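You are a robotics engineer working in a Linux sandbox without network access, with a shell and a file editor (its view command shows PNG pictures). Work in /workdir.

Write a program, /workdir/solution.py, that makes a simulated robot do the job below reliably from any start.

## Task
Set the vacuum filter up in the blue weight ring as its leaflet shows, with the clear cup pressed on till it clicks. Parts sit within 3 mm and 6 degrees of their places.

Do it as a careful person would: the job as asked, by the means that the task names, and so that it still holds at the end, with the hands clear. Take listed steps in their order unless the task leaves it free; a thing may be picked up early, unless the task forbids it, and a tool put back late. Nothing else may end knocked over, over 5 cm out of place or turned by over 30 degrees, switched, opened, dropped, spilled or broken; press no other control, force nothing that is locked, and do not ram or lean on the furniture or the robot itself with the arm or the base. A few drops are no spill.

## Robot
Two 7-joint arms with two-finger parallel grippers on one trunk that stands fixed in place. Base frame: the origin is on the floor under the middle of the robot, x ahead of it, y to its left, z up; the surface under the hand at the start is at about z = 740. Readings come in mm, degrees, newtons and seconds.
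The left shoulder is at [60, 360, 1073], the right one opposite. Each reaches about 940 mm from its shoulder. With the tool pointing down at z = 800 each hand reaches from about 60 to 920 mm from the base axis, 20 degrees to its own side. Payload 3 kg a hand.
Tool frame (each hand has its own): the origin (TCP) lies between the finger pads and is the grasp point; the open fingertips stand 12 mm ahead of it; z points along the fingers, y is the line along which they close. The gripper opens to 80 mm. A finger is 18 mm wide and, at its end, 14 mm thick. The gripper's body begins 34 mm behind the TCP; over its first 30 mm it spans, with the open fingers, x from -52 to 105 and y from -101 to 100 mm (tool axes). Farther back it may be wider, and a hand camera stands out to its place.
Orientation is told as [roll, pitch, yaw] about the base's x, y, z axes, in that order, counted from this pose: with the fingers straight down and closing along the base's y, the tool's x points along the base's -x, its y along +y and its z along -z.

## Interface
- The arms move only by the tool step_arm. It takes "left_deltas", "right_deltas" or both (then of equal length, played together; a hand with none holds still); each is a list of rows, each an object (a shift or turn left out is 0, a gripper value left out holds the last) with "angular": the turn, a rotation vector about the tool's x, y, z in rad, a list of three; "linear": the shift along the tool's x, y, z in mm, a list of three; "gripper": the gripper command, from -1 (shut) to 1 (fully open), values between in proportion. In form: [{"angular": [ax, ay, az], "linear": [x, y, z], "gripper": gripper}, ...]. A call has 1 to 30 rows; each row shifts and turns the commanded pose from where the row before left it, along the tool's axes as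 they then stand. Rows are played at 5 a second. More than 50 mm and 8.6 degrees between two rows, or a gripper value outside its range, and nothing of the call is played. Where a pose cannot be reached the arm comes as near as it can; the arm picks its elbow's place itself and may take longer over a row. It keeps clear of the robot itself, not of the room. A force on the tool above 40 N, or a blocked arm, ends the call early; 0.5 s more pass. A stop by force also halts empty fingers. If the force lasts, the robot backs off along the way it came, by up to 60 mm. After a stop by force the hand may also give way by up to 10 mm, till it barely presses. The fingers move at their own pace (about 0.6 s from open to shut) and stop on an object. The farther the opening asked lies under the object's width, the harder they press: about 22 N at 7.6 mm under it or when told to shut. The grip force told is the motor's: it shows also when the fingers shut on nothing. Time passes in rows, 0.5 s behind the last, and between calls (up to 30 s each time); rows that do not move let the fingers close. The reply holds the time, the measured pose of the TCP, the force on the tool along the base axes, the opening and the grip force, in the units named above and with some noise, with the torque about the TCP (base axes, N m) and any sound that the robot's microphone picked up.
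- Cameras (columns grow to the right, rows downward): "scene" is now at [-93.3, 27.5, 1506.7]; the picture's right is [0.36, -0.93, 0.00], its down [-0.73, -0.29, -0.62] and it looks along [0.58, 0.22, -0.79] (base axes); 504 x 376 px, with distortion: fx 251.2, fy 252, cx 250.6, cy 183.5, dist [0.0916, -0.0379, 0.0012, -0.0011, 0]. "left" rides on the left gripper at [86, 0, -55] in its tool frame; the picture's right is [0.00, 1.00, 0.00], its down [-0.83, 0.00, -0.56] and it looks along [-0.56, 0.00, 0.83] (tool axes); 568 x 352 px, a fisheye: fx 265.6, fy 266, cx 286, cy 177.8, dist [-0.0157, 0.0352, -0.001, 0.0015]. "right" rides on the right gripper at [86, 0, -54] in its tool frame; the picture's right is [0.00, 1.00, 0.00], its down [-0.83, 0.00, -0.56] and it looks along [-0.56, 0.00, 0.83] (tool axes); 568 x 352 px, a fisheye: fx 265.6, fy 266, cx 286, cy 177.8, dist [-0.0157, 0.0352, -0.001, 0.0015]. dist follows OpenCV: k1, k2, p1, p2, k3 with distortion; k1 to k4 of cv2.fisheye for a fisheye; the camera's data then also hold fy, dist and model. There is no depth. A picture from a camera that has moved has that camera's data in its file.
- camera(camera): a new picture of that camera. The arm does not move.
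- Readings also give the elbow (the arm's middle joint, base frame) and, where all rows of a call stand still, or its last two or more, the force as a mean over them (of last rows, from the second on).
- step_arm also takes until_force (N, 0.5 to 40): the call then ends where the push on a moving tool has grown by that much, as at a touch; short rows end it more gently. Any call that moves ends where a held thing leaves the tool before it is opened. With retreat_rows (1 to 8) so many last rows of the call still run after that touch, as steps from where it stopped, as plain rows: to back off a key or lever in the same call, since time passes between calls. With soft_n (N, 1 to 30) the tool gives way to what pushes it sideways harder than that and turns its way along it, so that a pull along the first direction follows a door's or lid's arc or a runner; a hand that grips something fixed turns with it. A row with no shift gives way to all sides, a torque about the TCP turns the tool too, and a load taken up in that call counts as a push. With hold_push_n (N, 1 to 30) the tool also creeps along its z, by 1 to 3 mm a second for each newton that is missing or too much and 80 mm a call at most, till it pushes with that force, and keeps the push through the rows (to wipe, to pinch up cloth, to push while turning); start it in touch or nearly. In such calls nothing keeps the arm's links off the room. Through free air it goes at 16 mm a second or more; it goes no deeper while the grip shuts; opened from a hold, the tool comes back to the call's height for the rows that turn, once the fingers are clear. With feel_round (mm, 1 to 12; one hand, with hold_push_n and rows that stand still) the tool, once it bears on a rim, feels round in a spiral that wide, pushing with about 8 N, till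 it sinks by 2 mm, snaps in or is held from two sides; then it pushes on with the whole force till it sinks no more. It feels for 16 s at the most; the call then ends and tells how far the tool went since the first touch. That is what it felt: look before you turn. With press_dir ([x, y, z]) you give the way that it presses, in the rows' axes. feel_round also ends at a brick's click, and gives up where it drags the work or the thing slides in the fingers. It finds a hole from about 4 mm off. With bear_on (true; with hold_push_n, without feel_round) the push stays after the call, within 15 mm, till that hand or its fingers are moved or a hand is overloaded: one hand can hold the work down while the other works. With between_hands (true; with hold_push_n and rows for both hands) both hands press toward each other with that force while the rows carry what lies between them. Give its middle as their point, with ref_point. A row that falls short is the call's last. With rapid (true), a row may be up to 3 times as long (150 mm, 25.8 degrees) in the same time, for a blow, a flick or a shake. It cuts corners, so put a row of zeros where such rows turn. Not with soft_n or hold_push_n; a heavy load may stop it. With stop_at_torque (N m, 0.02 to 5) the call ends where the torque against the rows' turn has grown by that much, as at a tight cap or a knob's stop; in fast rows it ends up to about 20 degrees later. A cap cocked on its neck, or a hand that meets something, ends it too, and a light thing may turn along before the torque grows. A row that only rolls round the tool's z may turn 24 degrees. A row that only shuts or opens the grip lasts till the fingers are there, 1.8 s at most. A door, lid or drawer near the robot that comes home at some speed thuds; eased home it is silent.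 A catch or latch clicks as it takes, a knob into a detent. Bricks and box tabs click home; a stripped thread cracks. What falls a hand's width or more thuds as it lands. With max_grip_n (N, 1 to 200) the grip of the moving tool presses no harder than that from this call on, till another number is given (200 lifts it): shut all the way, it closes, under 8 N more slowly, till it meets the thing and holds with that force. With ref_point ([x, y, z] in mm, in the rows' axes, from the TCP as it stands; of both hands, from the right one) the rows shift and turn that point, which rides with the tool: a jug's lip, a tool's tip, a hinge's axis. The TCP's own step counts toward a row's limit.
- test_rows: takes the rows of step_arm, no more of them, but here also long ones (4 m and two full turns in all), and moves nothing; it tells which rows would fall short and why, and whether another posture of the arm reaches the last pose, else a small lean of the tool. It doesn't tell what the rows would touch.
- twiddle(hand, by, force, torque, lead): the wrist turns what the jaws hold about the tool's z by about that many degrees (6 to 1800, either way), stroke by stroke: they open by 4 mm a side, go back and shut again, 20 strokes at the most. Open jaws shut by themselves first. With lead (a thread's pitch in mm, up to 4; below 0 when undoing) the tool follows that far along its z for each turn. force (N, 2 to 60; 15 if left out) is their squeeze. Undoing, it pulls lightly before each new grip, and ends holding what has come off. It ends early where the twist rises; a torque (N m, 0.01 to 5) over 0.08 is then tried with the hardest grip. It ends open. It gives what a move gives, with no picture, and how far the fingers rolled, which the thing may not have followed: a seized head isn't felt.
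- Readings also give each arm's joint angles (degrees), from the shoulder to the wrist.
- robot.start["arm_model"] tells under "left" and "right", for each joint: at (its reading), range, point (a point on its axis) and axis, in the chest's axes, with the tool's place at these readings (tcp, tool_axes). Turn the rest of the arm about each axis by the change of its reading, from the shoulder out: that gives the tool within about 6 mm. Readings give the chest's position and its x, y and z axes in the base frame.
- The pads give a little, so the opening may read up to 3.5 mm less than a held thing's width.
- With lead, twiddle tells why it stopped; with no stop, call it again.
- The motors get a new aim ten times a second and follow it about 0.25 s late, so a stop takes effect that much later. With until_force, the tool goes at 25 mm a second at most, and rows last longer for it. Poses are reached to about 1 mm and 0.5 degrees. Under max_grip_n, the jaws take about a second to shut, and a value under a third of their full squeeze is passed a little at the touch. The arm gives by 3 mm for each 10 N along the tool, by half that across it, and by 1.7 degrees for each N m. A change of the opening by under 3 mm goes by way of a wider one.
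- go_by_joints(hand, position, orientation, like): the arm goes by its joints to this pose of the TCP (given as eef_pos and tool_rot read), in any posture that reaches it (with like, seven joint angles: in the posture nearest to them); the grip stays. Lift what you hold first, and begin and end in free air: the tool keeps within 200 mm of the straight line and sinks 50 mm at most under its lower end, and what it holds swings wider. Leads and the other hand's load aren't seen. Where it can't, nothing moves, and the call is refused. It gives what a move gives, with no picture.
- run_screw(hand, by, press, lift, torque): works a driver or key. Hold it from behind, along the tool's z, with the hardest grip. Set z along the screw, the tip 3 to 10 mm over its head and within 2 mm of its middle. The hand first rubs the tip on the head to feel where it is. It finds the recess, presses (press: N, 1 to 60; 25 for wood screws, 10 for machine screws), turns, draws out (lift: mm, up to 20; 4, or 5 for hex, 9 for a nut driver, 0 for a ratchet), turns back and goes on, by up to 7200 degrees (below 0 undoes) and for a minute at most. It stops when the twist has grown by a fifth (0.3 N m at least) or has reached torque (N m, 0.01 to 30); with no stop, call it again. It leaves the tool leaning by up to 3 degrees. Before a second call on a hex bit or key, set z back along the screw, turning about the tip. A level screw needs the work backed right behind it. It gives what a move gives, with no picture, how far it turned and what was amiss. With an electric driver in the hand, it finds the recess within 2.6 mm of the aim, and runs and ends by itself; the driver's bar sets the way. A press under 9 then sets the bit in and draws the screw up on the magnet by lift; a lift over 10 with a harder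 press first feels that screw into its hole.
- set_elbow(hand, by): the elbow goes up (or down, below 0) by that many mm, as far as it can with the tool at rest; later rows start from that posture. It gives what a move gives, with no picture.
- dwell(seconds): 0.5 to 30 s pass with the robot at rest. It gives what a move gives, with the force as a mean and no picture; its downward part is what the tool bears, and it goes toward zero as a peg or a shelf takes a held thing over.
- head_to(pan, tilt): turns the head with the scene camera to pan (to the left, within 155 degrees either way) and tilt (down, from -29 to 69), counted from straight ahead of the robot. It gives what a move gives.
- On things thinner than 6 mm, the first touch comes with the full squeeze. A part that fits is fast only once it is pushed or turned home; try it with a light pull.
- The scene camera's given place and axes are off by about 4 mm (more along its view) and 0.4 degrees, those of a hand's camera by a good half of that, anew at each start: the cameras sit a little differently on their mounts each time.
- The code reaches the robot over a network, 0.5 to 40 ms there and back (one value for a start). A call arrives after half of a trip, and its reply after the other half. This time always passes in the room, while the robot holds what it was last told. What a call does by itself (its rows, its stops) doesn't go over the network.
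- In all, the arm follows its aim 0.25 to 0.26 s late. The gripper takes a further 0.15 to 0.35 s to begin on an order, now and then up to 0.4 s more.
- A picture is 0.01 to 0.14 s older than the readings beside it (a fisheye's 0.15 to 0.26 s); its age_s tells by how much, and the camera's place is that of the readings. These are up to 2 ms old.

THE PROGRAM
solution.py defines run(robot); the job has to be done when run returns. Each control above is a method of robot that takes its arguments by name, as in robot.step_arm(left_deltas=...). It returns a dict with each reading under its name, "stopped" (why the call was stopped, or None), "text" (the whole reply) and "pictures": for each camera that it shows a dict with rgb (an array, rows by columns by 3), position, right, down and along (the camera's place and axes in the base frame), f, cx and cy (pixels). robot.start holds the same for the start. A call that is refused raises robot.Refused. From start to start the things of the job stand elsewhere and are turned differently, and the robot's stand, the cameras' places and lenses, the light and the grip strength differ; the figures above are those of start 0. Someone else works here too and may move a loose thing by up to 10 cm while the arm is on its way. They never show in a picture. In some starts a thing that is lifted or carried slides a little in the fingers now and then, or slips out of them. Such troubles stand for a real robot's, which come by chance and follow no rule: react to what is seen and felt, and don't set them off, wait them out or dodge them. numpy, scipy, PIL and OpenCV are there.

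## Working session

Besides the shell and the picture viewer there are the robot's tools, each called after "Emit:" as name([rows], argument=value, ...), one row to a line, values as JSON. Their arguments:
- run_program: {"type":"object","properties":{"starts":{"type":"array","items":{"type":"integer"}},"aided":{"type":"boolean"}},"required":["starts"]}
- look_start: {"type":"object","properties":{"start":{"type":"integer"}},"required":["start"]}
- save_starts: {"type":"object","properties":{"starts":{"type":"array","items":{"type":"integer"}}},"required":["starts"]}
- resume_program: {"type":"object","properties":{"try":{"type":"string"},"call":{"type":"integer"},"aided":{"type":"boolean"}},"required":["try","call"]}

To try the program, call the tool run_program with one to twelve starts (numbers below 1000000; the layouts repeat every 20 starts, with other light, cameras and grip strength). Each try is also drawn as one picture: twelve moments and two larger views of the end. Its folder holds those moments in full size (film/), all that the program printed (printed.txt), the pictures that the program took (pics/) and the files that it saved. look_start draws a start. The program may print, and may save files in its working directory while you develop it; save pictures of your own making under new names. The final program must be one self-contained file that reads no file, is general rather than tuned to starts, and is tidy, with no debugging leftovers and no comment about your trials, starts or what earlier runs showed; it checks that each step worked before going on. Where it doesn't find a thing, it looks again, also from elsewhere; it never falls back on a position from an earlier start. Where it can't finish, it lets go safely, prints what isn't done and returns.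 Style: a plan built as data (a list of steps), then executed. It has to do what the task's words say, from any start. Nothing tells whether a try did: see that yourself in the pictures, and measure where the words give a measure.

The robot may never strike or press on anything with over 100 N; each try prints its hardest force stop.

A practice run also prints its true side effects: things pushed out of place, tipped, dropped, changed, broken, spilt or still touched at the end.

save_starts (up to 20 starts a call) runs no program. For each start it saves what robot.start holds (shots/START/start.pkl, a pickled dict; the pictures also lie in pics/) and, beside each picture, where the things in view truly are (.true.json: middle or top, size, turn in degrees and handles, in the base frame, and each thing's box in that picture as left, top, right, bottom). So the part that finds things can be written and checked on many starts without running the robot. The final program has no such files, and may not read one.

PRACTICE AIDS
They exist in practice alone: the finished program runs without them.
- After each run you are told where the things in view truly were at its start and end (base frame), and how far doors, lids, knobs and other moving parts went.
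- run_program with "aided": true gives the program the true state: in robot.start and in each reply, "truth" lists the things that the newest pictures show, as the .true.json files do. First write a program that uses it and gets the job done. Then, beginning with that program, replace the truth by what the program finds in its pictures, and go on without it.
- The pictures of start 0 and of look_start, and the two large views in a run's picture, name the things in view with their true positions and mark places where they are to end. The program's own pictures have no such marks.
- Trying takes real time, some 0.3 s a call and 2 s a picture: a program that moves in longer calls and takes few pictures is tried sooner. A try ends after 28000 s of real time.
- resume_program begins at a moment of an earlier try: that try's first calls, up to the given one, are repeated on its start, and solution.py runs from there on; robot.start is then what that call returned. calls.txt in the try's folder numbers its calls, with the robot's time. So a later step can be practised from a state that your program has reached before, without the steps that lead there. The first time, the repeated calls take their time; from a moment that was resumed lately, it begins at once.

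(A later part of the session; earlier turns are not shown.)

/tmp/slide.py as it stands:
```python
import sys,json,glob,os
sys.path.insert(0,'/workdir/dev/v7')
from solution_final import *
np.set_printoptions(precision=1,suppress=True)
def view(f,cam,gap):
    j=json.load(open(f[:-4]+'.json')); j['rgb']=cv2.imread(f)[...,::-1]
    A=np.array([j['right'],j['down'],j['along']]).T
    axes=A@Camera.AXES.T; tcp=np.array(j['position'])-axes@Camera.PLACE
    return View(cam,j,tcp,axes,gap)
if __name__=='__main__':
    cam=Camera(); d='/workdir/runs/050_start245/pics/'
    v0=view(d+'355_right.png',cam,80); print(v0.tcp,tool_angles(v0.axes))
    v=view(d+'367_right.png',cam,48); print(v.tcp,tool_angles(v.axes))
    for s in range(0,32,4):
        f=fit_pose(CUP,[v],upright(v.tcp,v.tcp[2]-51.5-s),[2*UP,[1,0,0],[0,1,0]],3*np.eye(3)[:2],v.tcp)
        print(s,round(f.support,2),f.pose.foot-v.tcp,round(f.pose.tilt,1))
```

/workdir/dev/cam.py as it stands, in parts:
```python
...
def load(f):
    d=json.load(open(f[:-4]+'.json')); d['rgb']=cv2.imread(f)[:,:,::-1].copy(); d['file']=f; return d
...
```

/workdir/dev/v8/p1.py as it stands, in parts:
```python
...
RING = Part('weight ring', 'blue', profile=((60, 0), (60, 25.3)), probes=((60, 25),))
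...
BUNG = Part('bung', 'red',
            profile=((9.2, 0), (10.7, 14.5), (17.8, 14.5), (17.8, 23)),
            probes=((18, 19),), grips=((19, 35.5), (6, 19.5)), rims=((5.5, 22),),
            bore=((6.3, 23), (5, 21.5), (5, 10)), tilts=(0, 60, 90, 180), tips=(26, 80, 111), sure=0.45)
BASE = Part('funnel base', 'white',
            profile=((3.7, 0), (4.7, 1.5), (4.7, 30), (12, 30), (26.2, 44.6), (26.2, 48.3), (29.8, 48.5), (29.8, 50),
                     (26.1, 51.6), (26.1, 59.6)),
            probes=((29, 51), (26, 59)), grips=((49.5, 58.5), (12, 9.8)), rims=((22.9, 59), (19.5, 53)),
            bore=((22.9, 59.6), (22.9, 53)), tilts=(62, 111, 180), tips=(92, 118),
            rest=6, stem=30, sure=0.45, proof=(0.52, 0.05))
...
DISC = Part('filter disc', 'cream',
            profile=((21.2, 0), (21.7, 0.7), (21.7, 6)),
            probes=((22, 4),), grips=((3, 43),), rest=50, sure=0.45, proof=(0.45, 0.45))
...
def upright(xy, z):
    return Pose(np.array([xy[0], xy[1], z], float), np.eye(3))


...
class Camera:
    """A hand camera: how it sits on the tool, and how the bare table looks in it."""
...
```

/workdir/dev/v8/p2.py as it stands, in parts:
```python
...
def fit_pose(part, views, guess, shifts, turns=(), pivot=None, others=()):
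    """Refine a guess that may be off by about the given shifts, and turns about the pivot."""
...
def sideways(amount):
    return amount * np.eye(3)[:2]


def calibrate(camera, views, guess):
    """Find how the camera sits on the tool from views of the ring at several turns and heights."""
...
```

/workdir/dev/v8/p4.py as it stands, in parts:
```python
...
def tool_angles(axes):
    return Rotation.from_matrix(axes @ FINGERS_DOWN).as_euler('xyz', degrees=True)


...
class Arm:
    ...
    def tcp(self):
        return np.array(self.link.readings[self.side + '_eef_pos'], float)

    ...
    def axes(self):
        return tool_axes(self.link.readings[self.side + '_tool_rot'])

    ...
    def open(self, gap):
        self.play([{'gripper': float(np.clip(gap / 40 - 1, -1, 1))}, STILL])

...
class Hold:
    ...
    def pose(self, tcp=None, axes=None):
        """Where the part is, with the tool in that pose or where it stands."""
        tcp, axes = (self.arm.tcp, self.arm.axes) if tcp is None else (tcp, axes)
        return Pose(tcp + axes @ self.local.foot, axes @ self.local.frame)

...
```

Emit:
run_program(starts=[250,251,252,253,254,255,256,257,258,259])

```text
start 250: the program ran to its end; ended at 398 s after 300 calls; force stops 0; side effects: none; picture: runs/052_start250/film.png
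truly, at the start (base frame, mm): flask weight ring middle [570.0, -49.0, 753.0], turned 89.0 degrees; side-arm flask middle [476.0, 160.0, 792.0], turned -50.0 degrees; rubber bung middle [367.0, 143.0, 751.0], turned -139.0 degrees; funnel base middle [538.0, -216.0, 776.0], turned -105.0 degrees; sieve plate middle [462.0, -196.0, 792.0], turned -105.0 degrees; filter disc middle [390.0, -177.0, 793.0], turned -105.0 degrees; funnel lid middle [360.0, -37.0, 753.0], turned -128.0 degrees; funnel cup middle [321.0, 246.0, 774.0], turned -95.0 degrees; slotted rotor middle [574.0, 280.0, 782.0], turned -90.0 degrees; pump vane middle [522.0, 280.0, 771.0], turned -90.0 degrees; shipping label middle [515.0, -450.0, 815.0], turned -90.0 degrees; pump vane middle [475.0, 280.0, 771.0], turned -90.0 degrees; rotor stand middle [500.0, 280.0, 753.0], turned -90.0 degrees; label feeder middle [541.0, -450.0, 777.0], turned -90.0 degrees; rotary vane stage leaflet middle [779.0, 470.0, 873.0], turned -90.0 degrees; tails jar middle [420.0, -325.0, 761.0], turned -90.0 degrees
truly, at the end (base frame, mm): flask weight ring middle [570.0, -49.0, 753.0], turned 89.0 degrees; side-arm flask middle [572.0, -52.0, 800.0], turned -60.0 degrees; rubber bung middle [571.0, -49.0, 849.0], turned -157.0 degrees; funnel base middle [571.0, -49.0, 861.0], turned -95.0 degrees; sieve plate middle [570.0, -49.0, 886.0], turned -95.0 degrees; filter disc middle [570.0, -50.0, 891.0], turned -95.0 degrees; funnel lid middle [570.0, -49.0, 956.0], turned -138.0 degrees; funnel cup middle [571.0, -49.0, 916.0], turned -115.0 degrees; shipping label middle [515.0, -450.0, 815.0], turned -90.0 degrees; heads jar middle [390.0, -485.0, 761.0], turned -90.0 degrees; brass thumb nut middle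 [395.0, 515.0, 748.0], turned -90.0 degrees; inlet strainer middle [330.0, 490.0, 752.0], turned -90.0 degrees; main jar middle [390.0, -405.0, 761.0], turned -90.0 degrees; brass thumb nut middle [395.0, 455.0, 748.0], turned -90.0 degrees; exhaust cap middle [330.0, 410.0, 755.0], turned -90.0 degrees; cold pack middle [305.0, -440.0, 751.0], turned -90.0 degrees
truly, parts that move: brown carton left wall turns from 90 (shut) to 0 (open) degrees: 2 at the start, 2 to 2 on the way, 2 at the end
The vacuum filter is set up.

start 251: the program ran to its end; ended at 376 s after 282 calls; force stops 0; side effects: none; picture: runs/052_start251/film.png
truly, at the start (base frame, mm): flask weight ring middle [408.0, 112.0, 753.0], turned -57.0 degrees; side-arm flask middle [375.0, -57.0, 792.0], turned -52.0 degrees; rubber bung middle [402.0, 264.0, 751.0], turned -93.0 degrees; funnel base middle [532.0, -175.0, 776.0], turned -80.0 degrees; sieve plate middle [456.0, -188.0, 792.0], turned -80.0 degrees; filter disc middle [382.0, -201.0, 793.0], turned -80.0 degrees; funnel lid middle [569.0, 127.0, 753.0], turned -116.0 degrees; funnel cup middle [552.0, -79.0, 774.0], turned 45.0 degrees; pump vane middle [522.0, 330.0, 771.0], turned -90.0 degrees; pump vane middle [475.0, 330.0, 771.0], turned -90.0 degrees; slotted rotor middle [574.0, 330.0, 782.0], turned -90.0 degrees; vacuum filter leaflet middle [767.0, 7.0, 873.0], turned -95.0 degrees; exhaust poppet middle [426.0, 330.0, 757.0], turned -90.0 degrees; rotor stand middle [500.0, 330.0, 753.0], turned -90.0 degrees; funnel stand middle [456.0, -188.0, 765.0], turned -80.0 degrees; shipping label middle [515.0, -400.0, 815.0], turned -90.0 degrees
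truly, at the end (base frame, mm): flask weight ring middle [408.0, 112.0, 753.0], turned -57.0 degrees; side-arm flask middle [410.0, 110.0, 800.0], turned -42.0 degrees; rubber bung middle [409.0, 112.0, 849.0], turned -63.0 degrees; funnel base middle [409.0, 112.0, 861.0], turned -60.0 degrees; filter disc middle [409.0, 112.0, 891.0], turned -80.0 degrees; funnel lid middle [408.0, 112.0, 956.0], turned -126.0 degrees; funnel cup middle [409.0, 112.0, 916.0], turned 45.0 degrees; shipping label middle [515.0, -400.0, 815.0], turned -90.0 degrees; heads jar middle [390.0, -435.0, 761.0], turned -90.0 degrees; exhaust cap middle [330.0, 460.0, 755.0], turned -90.0 degrees; brass thumb nut middle [395.0, 505.0, 748.0], turned -90.0 degrees; inlet strainer middle [330.0, 540.0, 752.0], turned -90.0 degrees; drive coupling middle [395.0, 440.0, 750.0], turned -90.0 degrees; brass thumb nut middle [395.0, 565.0, 748.0], turned -90.0 degrees; brown carton left wall middle [415.0, -595.0, 748.0], turned to 2.0 degrees (shut 90.0, open 0.0); pump block middle [490.0, 520.0, 775.0], turned -90.0 degrees
truly, parts that move: brown carton left wall turns from 90 (shut) to 0 (open) degrees: 2 at the start, 2 to 2 on the way, 2 at the end; brown carton left bottom flap turns from 90 (shut) to 0 (open) degrees: 0 at the start, 0 to 0 on the way, 0 at the end
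The vacuum filter is set up.

start 252: the program ran to its end; ended at 393 s after 305 calls; force stops 0; side effects: none; picture: runs/052_start252/film.png
truly, at the start (base frame, mm): flask weight ring middle [522.0, 8.0, 753.0], turned 6.0 degrees; side-arm flask middle [579.0, 244.0, 792.0], turned 79.0 degrees; rubber bung middle [364.0, 50.0, 751.0], turned -91.0 degrees; funnel base middle [612.0, -135.0, 776.0], turned -87.0 degrees; sieve plate middle [534.0, -139.0, 792.0], turned -87.0 degrees; filter disc middle [459.0, -143.0, 793.0], turned -87.0 degrees; funnel lid middle [355.0, -21.0, 753.0], turned -147.0 degrees; funnel cup middle [429.0, 146.0, 774.0], turned 94.0 degrees; shipping label middle [565.0, -400.0, 815.0], turned -90.0 degrees; label feeder middle [591.0, -400.0, 777.0], turned -90.0 degrees; pump vane middle [525.0, 330.0, 771.0], turned -90.0 degrees; pump vane middle [572.0, 330.0, 771.0], turned -90.0 degrees; exhaust poppet middle [476.0, 330.0, 757.0], turned -90.0 degrees; slotted rotor middle [624.0, 330.0, 782.0], turned -90.0 degrees; tails jar middle [470.0, -275.0, 761.0], turned -90.0 degrees; rotor stand middle [550.0, 330.0, 753.0], turned -90.0 degrees
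truly, at the end (base frame, mm): flask weight ring middle [522.0, 8.0, 753.0], turned 6.0 degrees; side-arm flask middle [524.0, 11.0, 800.0], turned 66.0 degrees; rubber bung middle [523.0, 8.0, 849.0], turned -102.0 degrees; funnel base middle [523.0, 8.0, 861.0], turned -77.0 degrees; filter disc middle [524.0, 8.0, 891.0], turned -77.0 degrees; funnel lid middle [522.0, 7.0, 956.0], turned -141.0 degrees; funnel cup middle [523.0, 8.0, 916.0], turned 94.0 degrees; exhaust cap middle [380.0, 460.0, 755.0], turned -90.0 degrees; inlet strainer middle [380.0, 540.0, 752.0], turned -90.0 degrees; heads jar middle [440.0, -435.0, 761.0], turned -90.0 degrees; brass thumb nut middle [445.0, 505.0, 748.0], turned -90.0 degrees; shipping label middle [565.0, -400.0, 815.0], turned -90.0 degrees; drive coupling middle [445.0, 440.0, 750.0], turned -90.0 degrees; brass thumb nut middle [445.0, 565.0, 748.0], turned -90.0 degrees; brown carton left bottom flap middle [378.0, -595.0, 748.0], turned to 0.0 degrees (shut 90.0, open 0.0); cold pack middle [355.0, -390.0, 751.0], turned -90.0 degrees
truly, parts that move: brown carton left bottom flap turns from 90 (shut) to 0 (open) degrees: 0 at the start, 0 to 0 on the way, 0 at the end; brown carton left wall turns from 90 (shut) to 0 (open) degrees: 2 at the start, 2 to 2 on the way, 2 at the end; brown carton front bottom flap turns from 90 (shut) to 0 (open) degrees: 0 at the start, 0 to 0 on the way, 0 at the end
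The vacuum filter is set up.

start 253: the program ran to its end; ended at 446 s after 331 calls; force stops 0; side effects: none; picture: runs/052_start253/film.png
truly, at the start (base frame, mm): flask weight ring middle [455.0, -70.0, 753.0], turned 12.0 degrees; side-arm flask middle [632.0, 77.0, 792.0], turned 152.0 degrees; rubber bung middle [445.0, 158.0, 751.0], turned 124.0 degrees; funnel base middle [530.0, -224.0, 776.0], turned -68.0 degrees; sieve plate middle [458.0, -253.0, 792.0], turned -68.0 degrees; filter disc middle [388.0, -281.0, 793.0], turned -68.0 degrees; funnel lid middle [612.0, -89.0, 753.0], turned -106.0 degrees; funnel cup middle [658.0, -188.0, 774.0], turned -53.0 degrees; pump vane middle [525.0, 230.0, 771.0], turned -90.0 degrees; pump vane middle [572.0, 230.0, 771.0], turned -90.0 degrees; exhaust poppet middle [476.0, 230.0, 757.0], turned -90.0 degrees; slotted rotor middle [624.0, 230.0, 782.0], turned -90.0 degrees; rotor stand middle [550.0, 230.0, 753.0], turned -90.0 degrees; funnel stand middle [458.0, -253.0, 765.0], turned -68.0 degrees; tails jar middle [470.0, -375.0, 761.0], turned -90.0 degrees; drive coupling middle [445.0, 340.0, 750.0], turned -90.0 degrees
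truly, at the end (base frame, mm): flask weight ring middle [455.0, -70.0, 753.0], turned 12.0 degrees; side-arm flask middle [453.0, -69.0, 800.0], turned 142.0 degrees; rubber bung middle [456.0, -70.0, 849.0], turned 102.0 degrees; funnel base middle [456.0, -70.0, 861.0], turned -58.0 degrees; sieve plate middle [457.0, -70.0, 886.0], turned -68.0 degrees; filter disc middle [457.0, -71.0, 891.0], turned -48.0 degrees; funnel lid middle [456.0, -70.0, 956.0], turned -106.0 degrees; funnel cup middle [456.0, -70.0, 916.0], turned -43.0 degrees; shipping label middle [565.0, -500.0, 815.0], turned -90.0 degrees; heads jar middle [440.0, -535.0, 761.0], turned -90.0 degrees; main jar middle [440.0, -455.0, 761.0], turned -90.0 degrees; cold pack middle [355.0, -490.0, 751.0], turned -90.0 degrees; inlet strainer middle [380.0, 440.0, 752.0], turned -90.0 degrees; brass thumb nut middle [445.0, 465.0, 748.0], turned -90.0 degrees; stator cover middle [420.0, 580.0, 750.0], turned -90.0 degrees; brass thumb nut middle [445.0, 405.0, 748.0], turned -90.0 degrees
truly, parts that move: brown carton left bottom flap turns from 90 (shut) to 0 (open) degrees: 0 at the start, 0 to 0 on the way, 0 at the end
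Setback: the bung is no longer where it was
The vacuum filter is set up.

start 254: the program ran to its end; ended at 2407 s after 1382 calls; force stops 0; side effects: vf cup on the floor; picture: runs/052_start254/film.png
truly, at the start (base frame, mm): flask weight ring middle [401.0, -110.0, 753.0], turned -115.0 degrees; side-arm flask middle [469.0, 47.0, 792.0], turned 129.0 degrees; rubber bung middle [571.0, -142.0, 751.0], turned -53.0 degrees; funnel base middle [473.0, -267.0, 776.0], turned -81.0 degrees; sieve plate middle [396.0, -278.0, 792.0], turned -81.0 degrees; filter disc middle [322.0, -289.0, 793.0], turned -81.0 degrees; funnel lid middle [648.0, 132.0, 753.0], turned 49.0 degrees; funnel cup middle [329.0, 52.0, 774.0], turned -17.0 degrees; shipping label middle [515.0, -500.0, 815.0], turned -90.0 degrees; tails jar middle [420.0, -375.0, 761.0], turned -90.0 degrees; main jar middle [390.0, -455.0, 761.0], turned -90.0 degrees; funnel stand middle [396.0, -278.0, 765.0], turned -81.0 degrees; slotted rotor middle [574.0, 230.0, 782.0], turned -90.0 degrees; label feeder middle [541.0, -500.0, 777.0], turned -90.0 degrees; pump vane middle [522.0, 230.0, 771.0], turned -90.0 degrees; pump vane middle [475.0, 230.0, 771.0], turned -90.0 degrees
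truly, at the end (base frame, mm): flask weight ring middle [401.0, -109.0, 753.0], turned -115.0 degrees; side-arm flask middle [401.0, -107.0, 800.0], turned 118.0 degrees; rubber bung middle [402.0, -109.0, 849.0], turned -34.0 degrees; funnel base middle [403.0, -109.0, 861.0], turned -79.0 degrees; filter disc middle [403.0, -110.0, 891.0], turned -79.0 degrees; funnel lid middle [648.0, 132.0, 753.0], turned 49.0 degrees; shipping label middle [515.0, -500.0, 815.0], turned -90.0 degrees; heads jar middle [390.0, -535.0, 761.0], turned -90.0 degrees; main jar middle [390.0, -455.0, 761.0], turned -90.0 degrees; brass thumb nut middle [395.0, 465.0, 748.0], turned -90.0 degrees; cold pack middle [305.0, -490.0, 751.0], turned -90.0 degrees; inlet strainer middle [330.0, 440.0, 752.0], turned -90.0 degrees; label feeder middle [541.0, -500.0, 777.0], turned -90.0 degrees; tails jar middle [420.0, -375.0, 761.0], turned -90.0 degrees; brass thumb nut middle [395.0, 405.0, 748.0], turned -90.0 degrees; stator cover middle [370.0, 580.0, 750.0], turned -90.0 degrees
truly, parts that move: brown carton left wall turns from 90 (shut) to 0 (open) degrees: 2 at the start, 2 to 2 on the way, 2 at the end; brown carton left bottom flap turns from 90 (shut) to 0 (open) degrees: 0 at the start, 0 to 0 on the way, 0 at the end; brown carton front bottom flap turns from 90 (shut) to 0 (open) degrees: 0 at the start, 0 to 0 on the way, 0 at the end
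Setback: the right hand has lost what it held
Setback: the cup is not to be found
Setback: the cup is not to be found
Setback: the cup is not to be found
Setback: the bung is not to be found
Setback: the bung is not to be found
Setback: the bung is not to be found
Setback: the bung is not to be found
Not in place: bung, funnel base, sieve, filter disc, cup, lid

start 255: the program ran to its end; ended at 558 s after 399 calls; force stops 0; side effects: none; picture: runs/052_start255/film.png
truly, at the start (base frame, mm): flask weight ring middle [372.0, 24.0, 753.0], turned 88.0 degrees; side-arm flask middle [537.0, 244.0, 792.0], turned -87.0 degrees; rubber bung middle [607.0, -58.0, 751.0], turned -176.0 degrees; funnel base middle [510.0, -132.0, 776.0], turned -91.0 degrees; sieve plate middle [432.0, -130.0, 792.0], turned -91.0 degrees; filter disc middle [357.0, -129.0, 793.0], turned -91.0 degrees; funnel lid middle [399.0, 145.0, 753.0], turned 48.0 degrees; funnel cup middle [524.0, 36.0, 774.0], turned -22.0 degrees; shipping label middle [515.0, -350.0, 815.0], turned -90.0 degrees; label feeder middle [541.0, -350.0, 777.0], turned -90.0 degrees; slotted rotor middle [574.0, 380.0, 782.0], turned -90.0 degrees; pump vane middle [522.0, 380.0, 771.0], turned -90.0 degrees; pump vane middle [475.0, 380.0, 771.0], turned -90.0 degrees; rotor stand middle [500.0, 380.0, 753.0], turned -90.0 degrees; tails jar middle [420.0, -225.0, 761.0], turned -90.0 degrees; funnel stand middle [432.0, -130.0, 765.0], turned -91.0 degrees
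truly, at the end (base frame, mm): flask weight ring middle [372.0, 24.0, 753.0], turned 88.0 degrees; side-arm flask middle [371.0, 22.0, 800.0], turned -97.0 degrees; rubber bung middle [372.0, 24.0, 849.0], turned -144.0 degrees; funnel base middle [372.0, 23.0, 861.0], turned -81.0 degrees; filter disc middle [372.0, 23.0, 891.0], turned -82.0 degrees; funnel lid middle [372.0, 24.0, 956.0], turned 58.0 degrees; funnel cup middle [372.0, 23.0, 916.0], turned -11.0 degrees; exhaust cap middle [330.0, 510.0, 755.0], turned -90.0 degrees; drive coupling middle [395.0, 490.0, 750.0], turned -90.0 degrees; shipping label middle [515.0, -350.0, 815.0], turned -90.0 degrees; brass thumb nut middle [395.0, 555.0, 748.0], turned -90.0 degrees; brown carton left wall middle [415.0, -545.0, 748.0], turned to 2.0 degrees (shut 90.0, open 0.0); heads jar middle [390.0, -385.0, 761.0], turned -90.0 degrees; brown carton left bottom flap middle [328.0, -545.0, 748.0], turned to 0.0 degrees (shut 90.0, open 0.0); inlet strainer middle [330.0, 590.0, 752.0], turned -90.0 degrees; exhaust poppet middle [426.0, 380.0, 757.0], turned -90.0 degrees
truly, parts that move: brown carton left wall turns from 90 (shut) to 0 (open) degrees: 2 at the start, 2 to 2 on the way, 2 at the end; brown carton left bottom flap turns from 90 (shut) to 0 (open) degrees: 0 at the start, 0 to 0 on the way, 0 at the end; brown carton front bottom flap turns from 90 (shut) to 0 (open) degrees: 0 at the start, 0 to 0 on the way, 0 at the end; brown carton left top flap turns from 90 (shut) to 0 (open) degrees: 0 at the start, 0 to 0 on the way, 0 at the end
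Setback: the flask is no longer where it was
Setback: the filter disc does not sit right
The vacuum filter is set up.

start 256: the program ran to its end; ended at 378 s after 285 calls; force stops 0; side effects: none; picture: runs/052_start256/film.png
truly, at the start (base frame, mm): flask weight ring middle [490.0, -22.0, 753.0], turned 172.0 degrees; side-arm flask middle [542.0, 134.0, 792.0], turned 24.0 degrees; rubber bung middle [429.0, 179.0, 751.0], turned 55.0 degrees; funnel base middle [447.0, -208.0, 776.0], turned -84.0 degrees; sieve plate middle [370.0, -217.0, 792.0], turned -84.0 degrees; filter disc middle [295.0, -225.0, 793.0], turned -84.0 degrees; funnel lid middle [374.0, 98.0, 753.0], turned -149.0 degrees; funnel cup middle [312.0, -58.0, 774.0], turned -150.0 degrees; slotted rotor middle [574.0, 280.0, 782.0], turned -90.0 degrees; pump vane middle [522.0, 280.0, 771.0], turned -90.0 degrees; pump vane middle [475.0, 280.0, 771.0], turned -90.0 degrees; rotor stand middle [500.0, 280.0, 753.0], turned -90.0 degrees; rotary vane stage leaflet middle [779.0, 470.0, 873.0], turned -90.0 degrees; exhaust poppet middle [426.0, 280.0, 757.0], turned -90.0 degrees; pump block middle [490.0, 470.0, 775.0], turned -90.0 degrees; shipping label middle [515.0, -450.0, 815.0], turned -90.0 degrees
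truly, at the end (base frame, mm): flask weight ring middle [490.0, -22.0, 753.0], turned 172.0 degrees; side-arm flask middle [493.0, -22.0, 800.0], turned 14.0 degrees; rubber bung middle [492.0, -23.0, 849.0], turned 24.0 degrees; funnel base middle [491.0, -23.0, 861.0], turned -73.0 degrees; filter disc middle [491.0, -22.0, 891.0], turned -73.0 degrees; funnel lid middle [491.0, -23.0, 956.0], turned -149.0 degrees; funnel cup middle [491.0, -23.0, 916.0], turned -140.0 degrees; shipping label middle [515.0, -450.0, 815.0], turned -90.0 degrees; heads jar middle [390.0, -485.0, 761.0], turned -90.0 degrees; main jar middle [390.0, -405.0, 761.0], turned -90.0 degrees; inlet strainer middle [330.0, 490.0, 752.0], turned -90.0 degrees; brass thumb nut middle [395.0, 515.0, 748.0], turned -90.0 degrees; brass thumb nut middle [395.0, 455.0, 748.0], turned -90.0 degrees; exhaust cap middle [330.0, 410.0, 755.0], turned -90.0 degrees; cold pack middle [305.0, -440.0, 751.0], turned -90.0 degrees; label feeder middle [541.0, -450.0, 777.0], turned -90.0 degrees
truly, parts that move: brown carton left wall turns from 90 (shut) to 0 (open) degrees: 2 at the start, 2 to 2 on the way, 2 at the end; brown carton left bottom flap turns from 90 (shut) to 0 (open) degrees: 0 at the start, 0 to 0 on the way, 0 at the end
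The vacuum filter is set up.

start 257: the program ran to its end; ended at 376 s after 284 calls; force stops 0; side effects: none; picture: runs/052_start257/film.png
truly, at the start (base frame, mm): flask weight ring middle [433.0, 89.0, 753.0], turned -173.0 degrees; side-arm flask middle [579.0, 52.0, 792.0], turned -61.0 degrees; rubber bung middle [600.0, 172.0, 751.0], turned 132.0 degrees; funnel base middle [527.0, -232.0, 776.0], turned -111.0 degrees; sieve plate middle [454.0, -204.0, 792.0], turned -111.0 degrees; filter disc middle [384.0, -177.0, 793.0], turned -111.0 degrees; funnel lid middle [307.0, 30.0, 753.0], turned 175.0 degrees; funnel cup middle [369.0, -56.0, 774.0], turned -104.0 degrees; slotted rotor middle [574.0, 280.0, 782.0], turned -90.0 degrees; pump vane middle [522.0, 280.0, 771.0], turned -90.0 degrees; pump vane middle [475.0, 280.0, 771.0], turned -90.0 degrees; rotary vane stage leaflet middle [779.0, 470.0, 873.0], turned -90.0 degrees; funnel stand middle [454.0, -204.0, 765.0], turned -111.0 degrees; rotor stand middle [500.0, 280.0, 753.0], turned -90.0 degrees; exhaust poppet middle [426.0, 280.0, 757.0], turned -90.0 degrees; tails jar middle [420.0, -325.0, 761.0], turned -90.0 degrees
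truly, at the end (base frame, mm): flask weight ring middle [433.0, 89.0, 753.0], turned -173.0 degrees; side-arm flask middle [434.0, 86.0, 800.0], turned -61.0 degrees; rubber bung middle [433.0, 88.0, 849.0], turned 124.0 degrees; funnel base middle [434.0, 88.0, 861.0], turned -91.0 degrees; filter disc middle [433.0, 89.0, 891.0], turned -104.0 degrees; funnel lid middle [433.0, 88.0, 956.0], turned 175.0 degrees; funnel cup middle [434.0, 88.0, 916.0], turned -94.0 degrees; shipping label middle [515.0, -450.0, 815.0], turned -90.0 degrees; heads jar middle [390.0, -485.0, 761.0], turned -90.0 degrees; brass thumb nut middle [395.0, 515.0, 748.0], turned -90.0 degrees; inlet strainer middle [330.0, 490.0, 752.0], turned -90.0 degrees; main jar middle [390.0, -405.0, 761.0], turned -90.0 degrees; brass thumb nut middle [395.0, 455.0, 748.0], turned -90.0 degrees; exhaust cap middle [330.0, 410.0, 755.0], turned -90.0 degrees; cold pack middle [305.0, -440.0, 751.0], turned -90.0 degrees; pump block middle [490.0, 470.0, 775.0], turned -90.0 degrees
truly, parts that move: brown carton left wall turns from 90 (shut) to 0 (open) degrees: 2 at the start, 2 to 2 on the way, 2 at the end; brown carton left bottom flap turns from 90 (shut) to 0 (open) degrees: 0 at the start, 0 to 0 on the way, 0 at the end
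The vacuum filter is set up.

start 258: the program ran to its end; ended at 459 s after 344 calls; force stops 0; side effects: none; picture: runs/052_start258/film.png
truly, at the start (base frame, mm): flask weight ring middle [699.0, 90.0, 753.0], turned -107.0 degrees; side-arm flask middle [702.0, 303.0, 792.0], turned 68.0 degrees; rubber bung middle [535.0, 183.0, 751.0], turned 102.0 degrees; funnel base middle [656.0, -53.0, 776.0], turned -86.0 degrees; sieve plate middle [578.0, -58.0, 792.0], turned -86.0 degrees; filter disc middle [503.0, -63.0, 793.0], turned -86.0 degrees; funnel lid middle [470.0, 316.0, 753.0], turned -3.0 degrees; funnel cup middle [509.0, 41.0, 774.0], turned 149.0 degrees; shipping label middle [665.0, -300.0, 815.0], turned -90.0 degrees; pump vane middle [625.0, 430.0, 771.0], turned -90.0 degrees; tails jar middle [570.0, -175.0, 761.0], turned -90.0 degrees; exhaust poppet middle [576.0, 430.0, 757.0], turned -90.0 degrees; pump vane middle [672.0, 430.0, 771.0], turned -90.0 degrees; main jar middle [540.0, -255.0, 761.0], turned -90.0 degrees; funnel stand middle [578.0, -58.0, 765.0], turned -86.0 degrees; rotor stand middle [650.0, 430.0, 753.0], turned -90.0 degrees
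truly, at the end (base frame, mm): flask weight ring middle [699.0, 90.0, 753.0], turned -107.0 degrees; side-arm flask middle [700.0, 92.0, 800.0], turned 58.0 degrees; rubber bung middle [699.0, 90.0, 849.0], turned 110.0 degrees; funnel base middle [699.0, 90.0, 861.0], turned -106.0 degrees; filter disc middle [700.0, 90.0, 891.0], turned -84.0 degrees; funnel lid middle [699.0, 90.0, 956.0], turned -13.0 degrees; funnel cup middle [699.0, 90.0, 916.0], turned 160.0 degrees; exhaust cap middle [480.0, 560.0, 755.0], turned -90.0 degrees; brown carton left bottom flap middle [478.0, -495.0, 748.0], turned to 0.0 degrees (shut 90.0, open 0.0); brown carton front bottom flap middle [474.0, -525.0, 742.0], turned to 0.0 degrees (shut 90.0, open 0.0); inlet strainer middle [480.0, 640.0, 752.0], turned -90.0 degrees; drive coupling middle [545.0, 540.0, 750.0], turned -90.0 degrees; brown carton left wall middle [565.0, -495.0, 748.0], turned to 2.0 degrees (shut 90.0, open 0.0); exhaust poppet middle [576.0, 430.0, 757.0], turned -90.0 degrees; brown carton back bottom flap middle [474.0, -675.0, 751.0], turned to 0.0 degrees (shut 90.0, open 0.0); brown carton middle [565.0, -525.0, 742.0], turned -90.0 degrees
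truly, parts that move: brown carton left bottom flap turns from 90 (shut) to 0 (open) degrees: 0 at the start, 0 to 0 on the way, 0 at the end; brown carton front bottom flap turns from 90 (shut) to 0 (open) degrees: 0 at the start, 0 to 0 on the way, 0 at the end; brown carton left wall turns from 90 (shut) to 0 (open) degrees: 2 at the start, 2 to 2 on the way, 2 at the end; brown carton back bottom flap turns from 90 (shut) to 0 (open) degrees: 0 at the start, 0 to 0 on the way, 0 at the end
Setback: the left hand has lost what it held
The vacuum filter is set up.

start 259: the program ran to its end; ended at 413 s after 313 calls; force stops 0; side effects: none; picture: runs/052_start259/film.png
truly, at the start (base frame, mm): flask weight ring middle [442.0, 99.0, 753.0], turned 92.0 degrees; side-arm flask middle [538.0, 269.0, 792.0], turned 102.0 degrees; rubber bung middle [382.0, 234.0, 751.0], turned -15.0 degrees; funnel base middle [550.0, -135.0, 776.0], turned -108.0 degrees; sieve plate middle [475.0, -111.0, 792.0], turned -108.0 degrees; filter disc middle [404.0, -88.0, 793.0], turned -108.0 degrees; funnel lid middle [301.0, 177.0, 753.0], turned 56.0 degrees; funnel cup middle [578.0, 137.0, 774.0], turned 137.0 degrees; pump vane middle [522.0, 380.0, 771.0], turned -90.0 degrees; slotted rotor middle [574.0, 380.0, 782.0], turned -90.0 degrees; pump vane middle [475.0, 380.0, 771.0], turned -90.0 degrees; shipping label middle [515.0, -350.0, 815.0], turned -90.0 degrees; vacuum filter leaflet middle [792.0, 5.0, 873.0], turned -89.0 degrees; funnel stand middle [475.0, -111.0, 765.0], turned -108.0 degrees; rotor stand middle [500.0, 380.0, 753.0], turned -90.0 degrees; exhaust poppet middle [426.0, 380.0, 757.0], turned -90.0 degrees
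truly, at the end (base frame, mm): flask weight ring middle [442.0, 99.0, 753.0], turned 92.0 degrees; side-arm flask middle [443.0, 102.0, 800.0], turned 92.0 degrees; rubber bung middle [443.0, 100.0, 849.0], turned -3.0 degrees; funnel base middle [443.0, 99.0, 861.0], turned -88.0 degrees; filter disc middle [443.0, 100.0, 891.0], turned -98.0 degrees; funnel lid middle [442.0, 99.0, 956.0], turned 54.0 degrees; funnel cup middle [443.0, 99.0, 916.0], turned 127.0 degrees; exhaust cap middle [330.0, 510.0, 755.0], turned -90.0 degrees; drive coupling middle [395.0, 490.0, 750.0], turned -90.0 degrees; shipping label middle [515.0, -350.0, 815.0], turned -90.0 degrees; brown carton left wall middle [415.0, -545.0, 748.0], turned to 2.0 degrees (shut 90.0, open 0.0); brass thumb nut middle [395.0, 555.0, 748.0], turned -90.0 degrees; brown carton left bottom flap middle [328.0, -545.0, 748.0], turned to 0.0 degrees (shut 90.0, open 0.0); heads jar middle [390.0, -385.0, 761.0], turned -90.0 degrees; inlet strainer middle [330.0, 590.0, 752.0], turned -90.0 degrees; exhaust poppet middle [426.0, 380.0, 757.0], turned -90.0 degrees
truly, parts that move: brown carton left wall turns from 90 (shut) to 0 (open) degrees: 2 at the start, 2 to 2 on the way, 2 at the end; brown carton left bottom flap turns from 90 (shut) to 0 (open) degrees: 0 at the start, 0 to 0 on the way, 0 at the end; brown carton front bottom flap turns from 90 (shut) to 0 (open) degrees: 0 at the start, 0 to 0 on the way, 0 at the end; brown carton left top flap turns from 90 (shut) to 0 (open) degrees: 0 at the start, 0 to 0 on the way, 0 at the end; brown carton front top flap turns from 90 (shut) to 0 (open) degrees: 0 at the start, 0 to 0 on the way, 0 at the end
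The vacuum filter is set up.
```

```bash
cd /workdir/runs/052_start254; sed -n '232,275p' calls.txt | tr '\n' ';'; cat > /tmp/v254.py <<'E'
import sys; sys.path.insert(0,'/tmp')
from slide import *
fs=sorted(glob.glob('pics/*.png'),key=lambda f:int(os.path.basename(f).split('_')[0]))[3:]
cams=[int(l.split()[0]) for l in open('calls.txt') if 'camera' in l]
ims=[]
for i in range(33,42):
    c,f=cams[i],fs[i]; im=cv2.imread(f); v=view(f,Camera(),60)
    print(i,c,f,v.tcp,tool_angles(v.axes))
    cv2.putText(im,f'{c} {os.path.basename(f)}',(5,20),0,0.6,(0,255,255),2); ims.append(im)
cv2.imwrite('/tmp/m.png',np.vstack([np.hstack(ims[i:i+3]) for i in range(0,len(ims),3)]))
E
echo; python3 /tmp/v254.py
```

```text
232 293.9 s step_arm;233 295.2 s step_arm;234 296.9 s step_arm;235 298.1 s dwell;236 298.1 s camera;237 298.6 s test_rows;238 299.9 s step_arm;239 302.6 s step_arm;240 304.1 s step_arm;241 305.2 s dwell;242 305.2 s camera;243 308.2 s step_arm;244 309.3 s dwell;245 309.3 s camera;246 311.3 s step_arm;247 312.4 s step_arm;248 314.5 s step_arm;249 315.6 s step_arm;250 316.8 s step_arm;251 317.9 s step_arm;252 319.0 s step_arm;253 320.7 s step_arm;254 322.0 s step_arm;255 322.1 s test_rows;256 323.9 s step_arm;257 325.2 s step_arm;258 326.6 s step_arm;259 328.1 s step_arm;260 330.0 s step_arm;261 330.2 s test_rows;262 332.3 s step_arm;263 333.6 s step_arm;264 334.7 s dwell;265 334.8 s camera;266 335.0 s test_rows;267 338.5 s step_arm;268 339.6 s dwell;269 339.6 s camera;270 340.4 s test_rows;271 341.8 s step_arm;272 344.9 s step_arm;273 346.0 s dwell;274 346.0 s camera;275 346.2 s test_rows;
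33 236 pics/272_right.png [ 404.  -110.9  959.5] [ 0.1 20.2 19.9]
34 242 pics/278_right.png [331.1  50.8 873. ] [ 0.1 -0.  60.3]
35 245 pics/281_right.png [330.2  50.1 827.5] [-0.3 -0.  59.9]
36 265 pics/303_right.png [ 384.6 -147.4  964. ] [-0.2 -0.  66.6]
37 269 pics/307_right.png [366.2 -95.8 964.5] [ -0.    0.1 -23.8]
38 274 pics/312_right.png [ 305.5   17.2 1009.1] [ 0.2 -0.2 56.9]
39 278 pics/317_right.png [ 361.6   28.5 1008.2] [  0.1   0.1 147.1]
40 282 pics/321_right.png [ 295.4   72.1 1009.2] [  0.2  -0.3 -32.9]
41 287 pics/326_right.png [ 358.  -106.2  903.3] [ 0.2 -0.   8.1]
```

View /tmp/m.png

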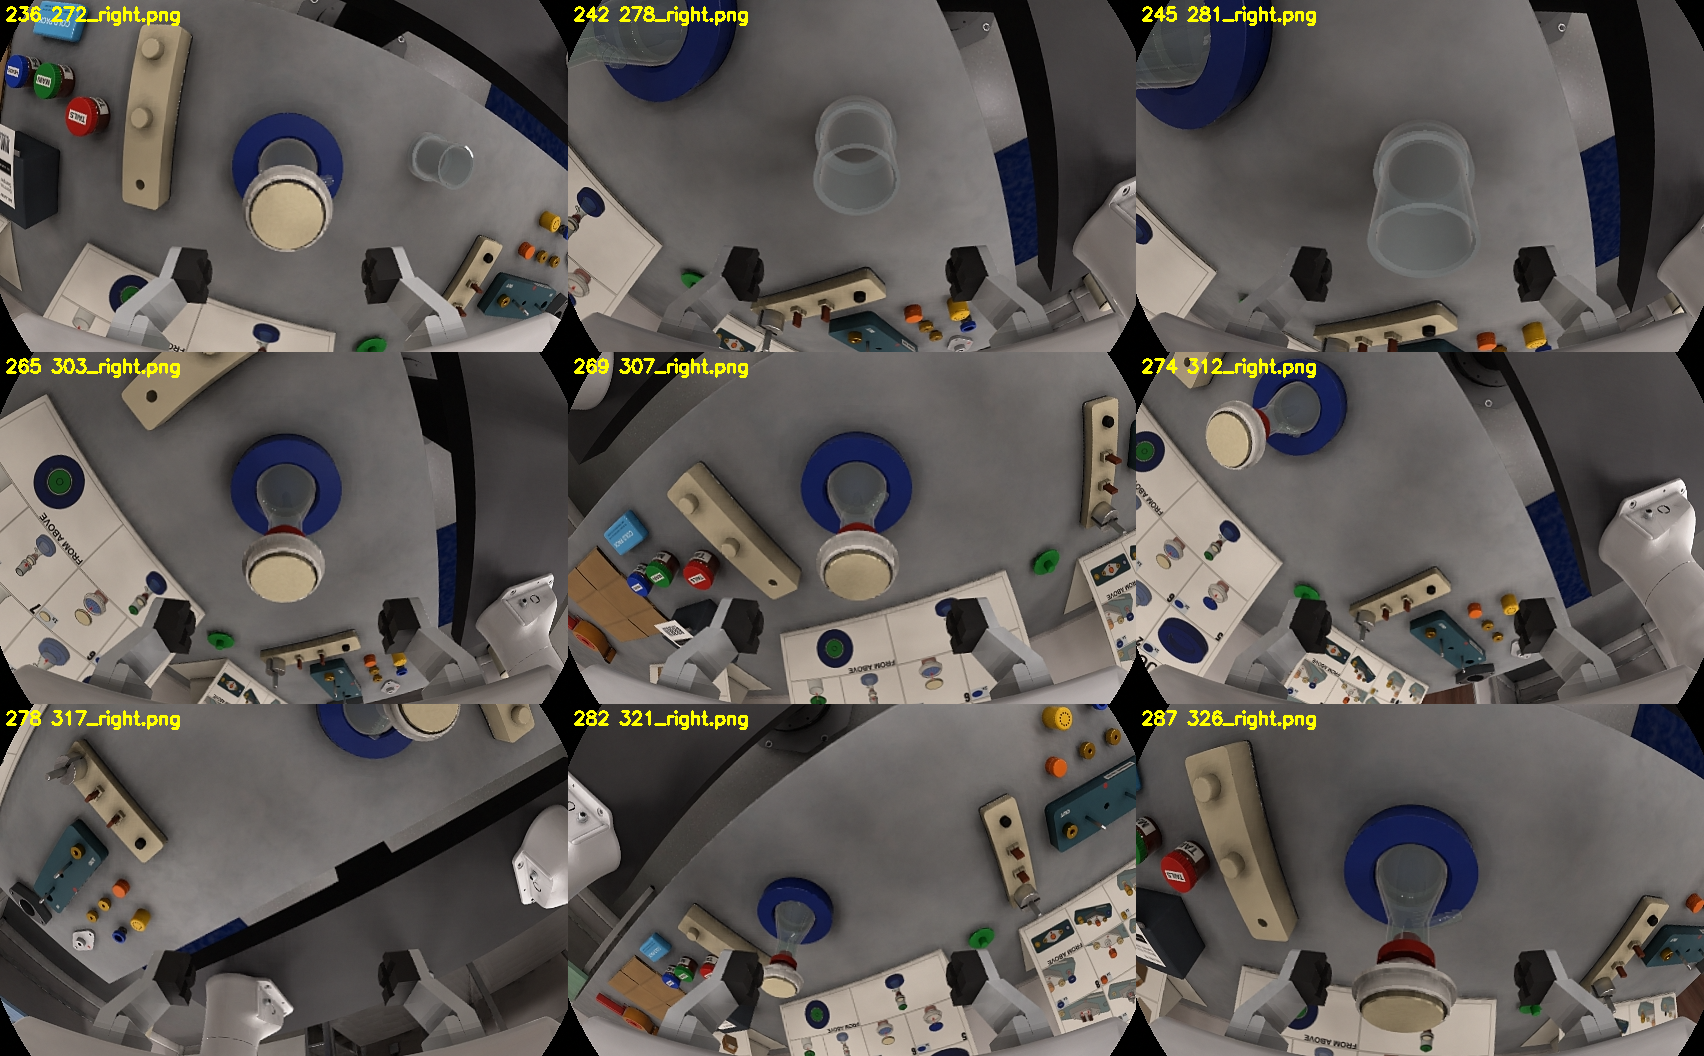

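```bash
cd /workdir/runs/052_start254; cat > /tmp/w254.py <<'E'
import sys; sys.path.insert(0,'/tmp')
from slide import *
fs=sorted(glob.glob('pics/*.png'),key=lambda f:int(os.path.basename(f).split('_')[0]))[3:]
calls=[int(l.split()[0]) for l in open('calls.txt') if 'camera' in l]
cams={'left':Camera(),'right':Camera()}
mk=lambda f:view(f,cams[f.split('_')[-1][:-4]],80)
V=[mk(f) for f in fs[:14]]
ring=upright((401,-110),740)
for sl in (slice(6,10),slice(10,14)):
    f=calibrate(V[sl][0].camera,V[sl],ring); print('ring',f.support,f.pose.foot)
ims=[]
for i,f in enumerate(fs):
    j=json.load(open(f[:-4]+'.json'))
    A=np.array([j['right'],j['down'],j['along']]).T; axes=A@Camera.AXES.T; tcp=np.array(j['position'])-axes@Camera.PLACE
    if i in (25,29,33) or (33<i<170 and np.linalg.norm(tcp[:2]-ring.foot[:2])<48 and abs(tcp[2]-964)<4):
        v=mk(f); o=f'{i} {calls[i]} {f[5:]} {tcp}'
        B=upright((402,-109.5),831)
        for p,z in ((RING,740),(BUNG,838),(BASE,831),(DISC,888)):
            g=upright((402,-109.5),z)
            oth=[] if p is BASE else [(BASE,B)]
            ft=fit_pose(p,[v],g,sideways(1.5),others=oth); o+=f' | {p.name[-4:]} {ft.support:.2f} {ft.pose.foot[:2]}'
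        print(o,flush=True); im=cv2.imread(f)[40:,134:434].copy(); cv2.putText(im,str(calls[i]),(5,20),0,0.6,(0,255,255),2); ims.append(im)
while len(ims)%6: ims.append(0*ims[0])
cv2.imwrite('/tmp/m.png',np.vstack([np.hstack(ims[i:i+6]) for i in range(0,len(ims),6)]))
E
python3 /tmp/w254.py
```

```text
ring 0.9214313960869197 [ 402.6 -110.5  740. ]
ring 0.9422022071874903 [ 401.2 -108.6  740. ]
25 171 201_right.png [ 403.2 -110.9  938.1] | ring 0.88 [ 403.1 -110.6] | bung 0.00 [ 404.9 -108.3] | base 0.85 [ 404.  -110.7] | disc 0.56 [ 400.9 -111.9]
29 201 234_right.png [ 403.9 -111.9  957.4] | ring 0.85 [ 402.9 -110.3] | bung 0.00 [ 402.  -109.5] | base 0.64 [ 404.1 -110.3] | disc 0.63 [ 403.2 -110.5]
33 236 272_right.png [ 404.  -110.9  959.5] | ring 0.98 [ 402.9 -110.3] | bung 0.00 [ 402.  -109.5] | base 0.68 [ 404.5 -110.3] | disc 0.78 [ 405.1 -110.3]
36 265 303_right.png [ 384.6 -147.4  964. ] | ring 0.93 [ 402.5 -110.5] | bung 0.87 [ 403.4 -109.9] | base 0.62 [ 404.1 -110.1] | disc 0.83 [ 404.1 -110. ]
37 269 307_right.png [366.2 -95.8 964.5] | ring 0.91 [ 402.3 -110.1] | bung 0.87 [ 403.4 -110.2] | base 0.61 [ 403.6 -110.3] | disc 0.79 [ 403.4 -110.3]
65 418 467_left.png [377.3 -78.2 966.3] | ring 0.95 [ 401.3 -108.7] | bung 0.88 [ 402.  -108.7] | base 0.63 [ 402.3 -108.3] | disc 0.77 [ 402.2 -108.4]
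66 422 472_left.png [ 368.7 -130.3  966.7] | ring 0.89 [ 401.7 -108.8] | bung 0.86 [ 402.6 -108.6] | base 0.56 [ 402.5 -108.9] | disc 0.75 [ 403.  -109.1]
94 571 628_right.png [ 387.9 -145.4  964.4] | ring 0.93 [ 402.6 -110.6] | bung 0.96 [ 403.4 -110. ] | base 0.58 [ 404. -110.] | disc 0.74 [ 404.1 -110. ]
95 575 632_right.png [365.9 -94.  964.9] | ring 0.91 [ 402.8 -110.1] | bung 0.87 [ 403.8 -110.2] | base 0.61 [ 403.7 -110.2] | disc 0.79 [ 403.4 -110.4]
132 793 856_right.png [ 363.6 -113.2  960.5] | ring 0.93 [ 402.4 -110.4] | bung 0.90 [ 403.4 -110.2] | base 0.58 [ 403.5 -110.4] | disc 0.80 [ 403.7 -110.7]
133 797 860_right.png [ 406.7 -151.2  960.3] | ring 0.90 [ 402.6 -110.9] | bung 0.84 [ 403.5 -110. ] | base 0.57 [ 404. -110.] | disc 0.76 [ 403.8 -109.8]
134 801 864_right.png [398.9 -68.9 963.5] | ring 0.94 [ 402.6 -110. ] | bung 0.90 [ 403.1 -110.3] | base 0.63 [ 403.7 -110.2] | disc 0.72 [ 403.6 -110.2]
164 949 1015_left.png [378.9 -74.3 963.3] | ring 0.91 [ 401.3 -108.4] | bung 0.82 [ 402.1 -108.7] | base 0.60 [ 402.3 -108.2] | disc 0.72 [ 402.5 -108.5]
165 953 1019_left.png [435.3 -85.7 964.3] | ring 0.86 [ 401.5 -108.5] | bung 0.89 [ 402.  -108.5] | base 0.59 [ 402.3 -108.3] | disc 0.64 [ 402.8 -108.8]
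166 957 1023_left.png [ 369.5 -132.2  964.2] | ring 0.89 [ 401.6 -108.7] | bung 0.88 [ 402.4 -108.6] | base 0.55 [ 402.4 -108.8] | disc 0.82 [ 402.7 -109. ]
```

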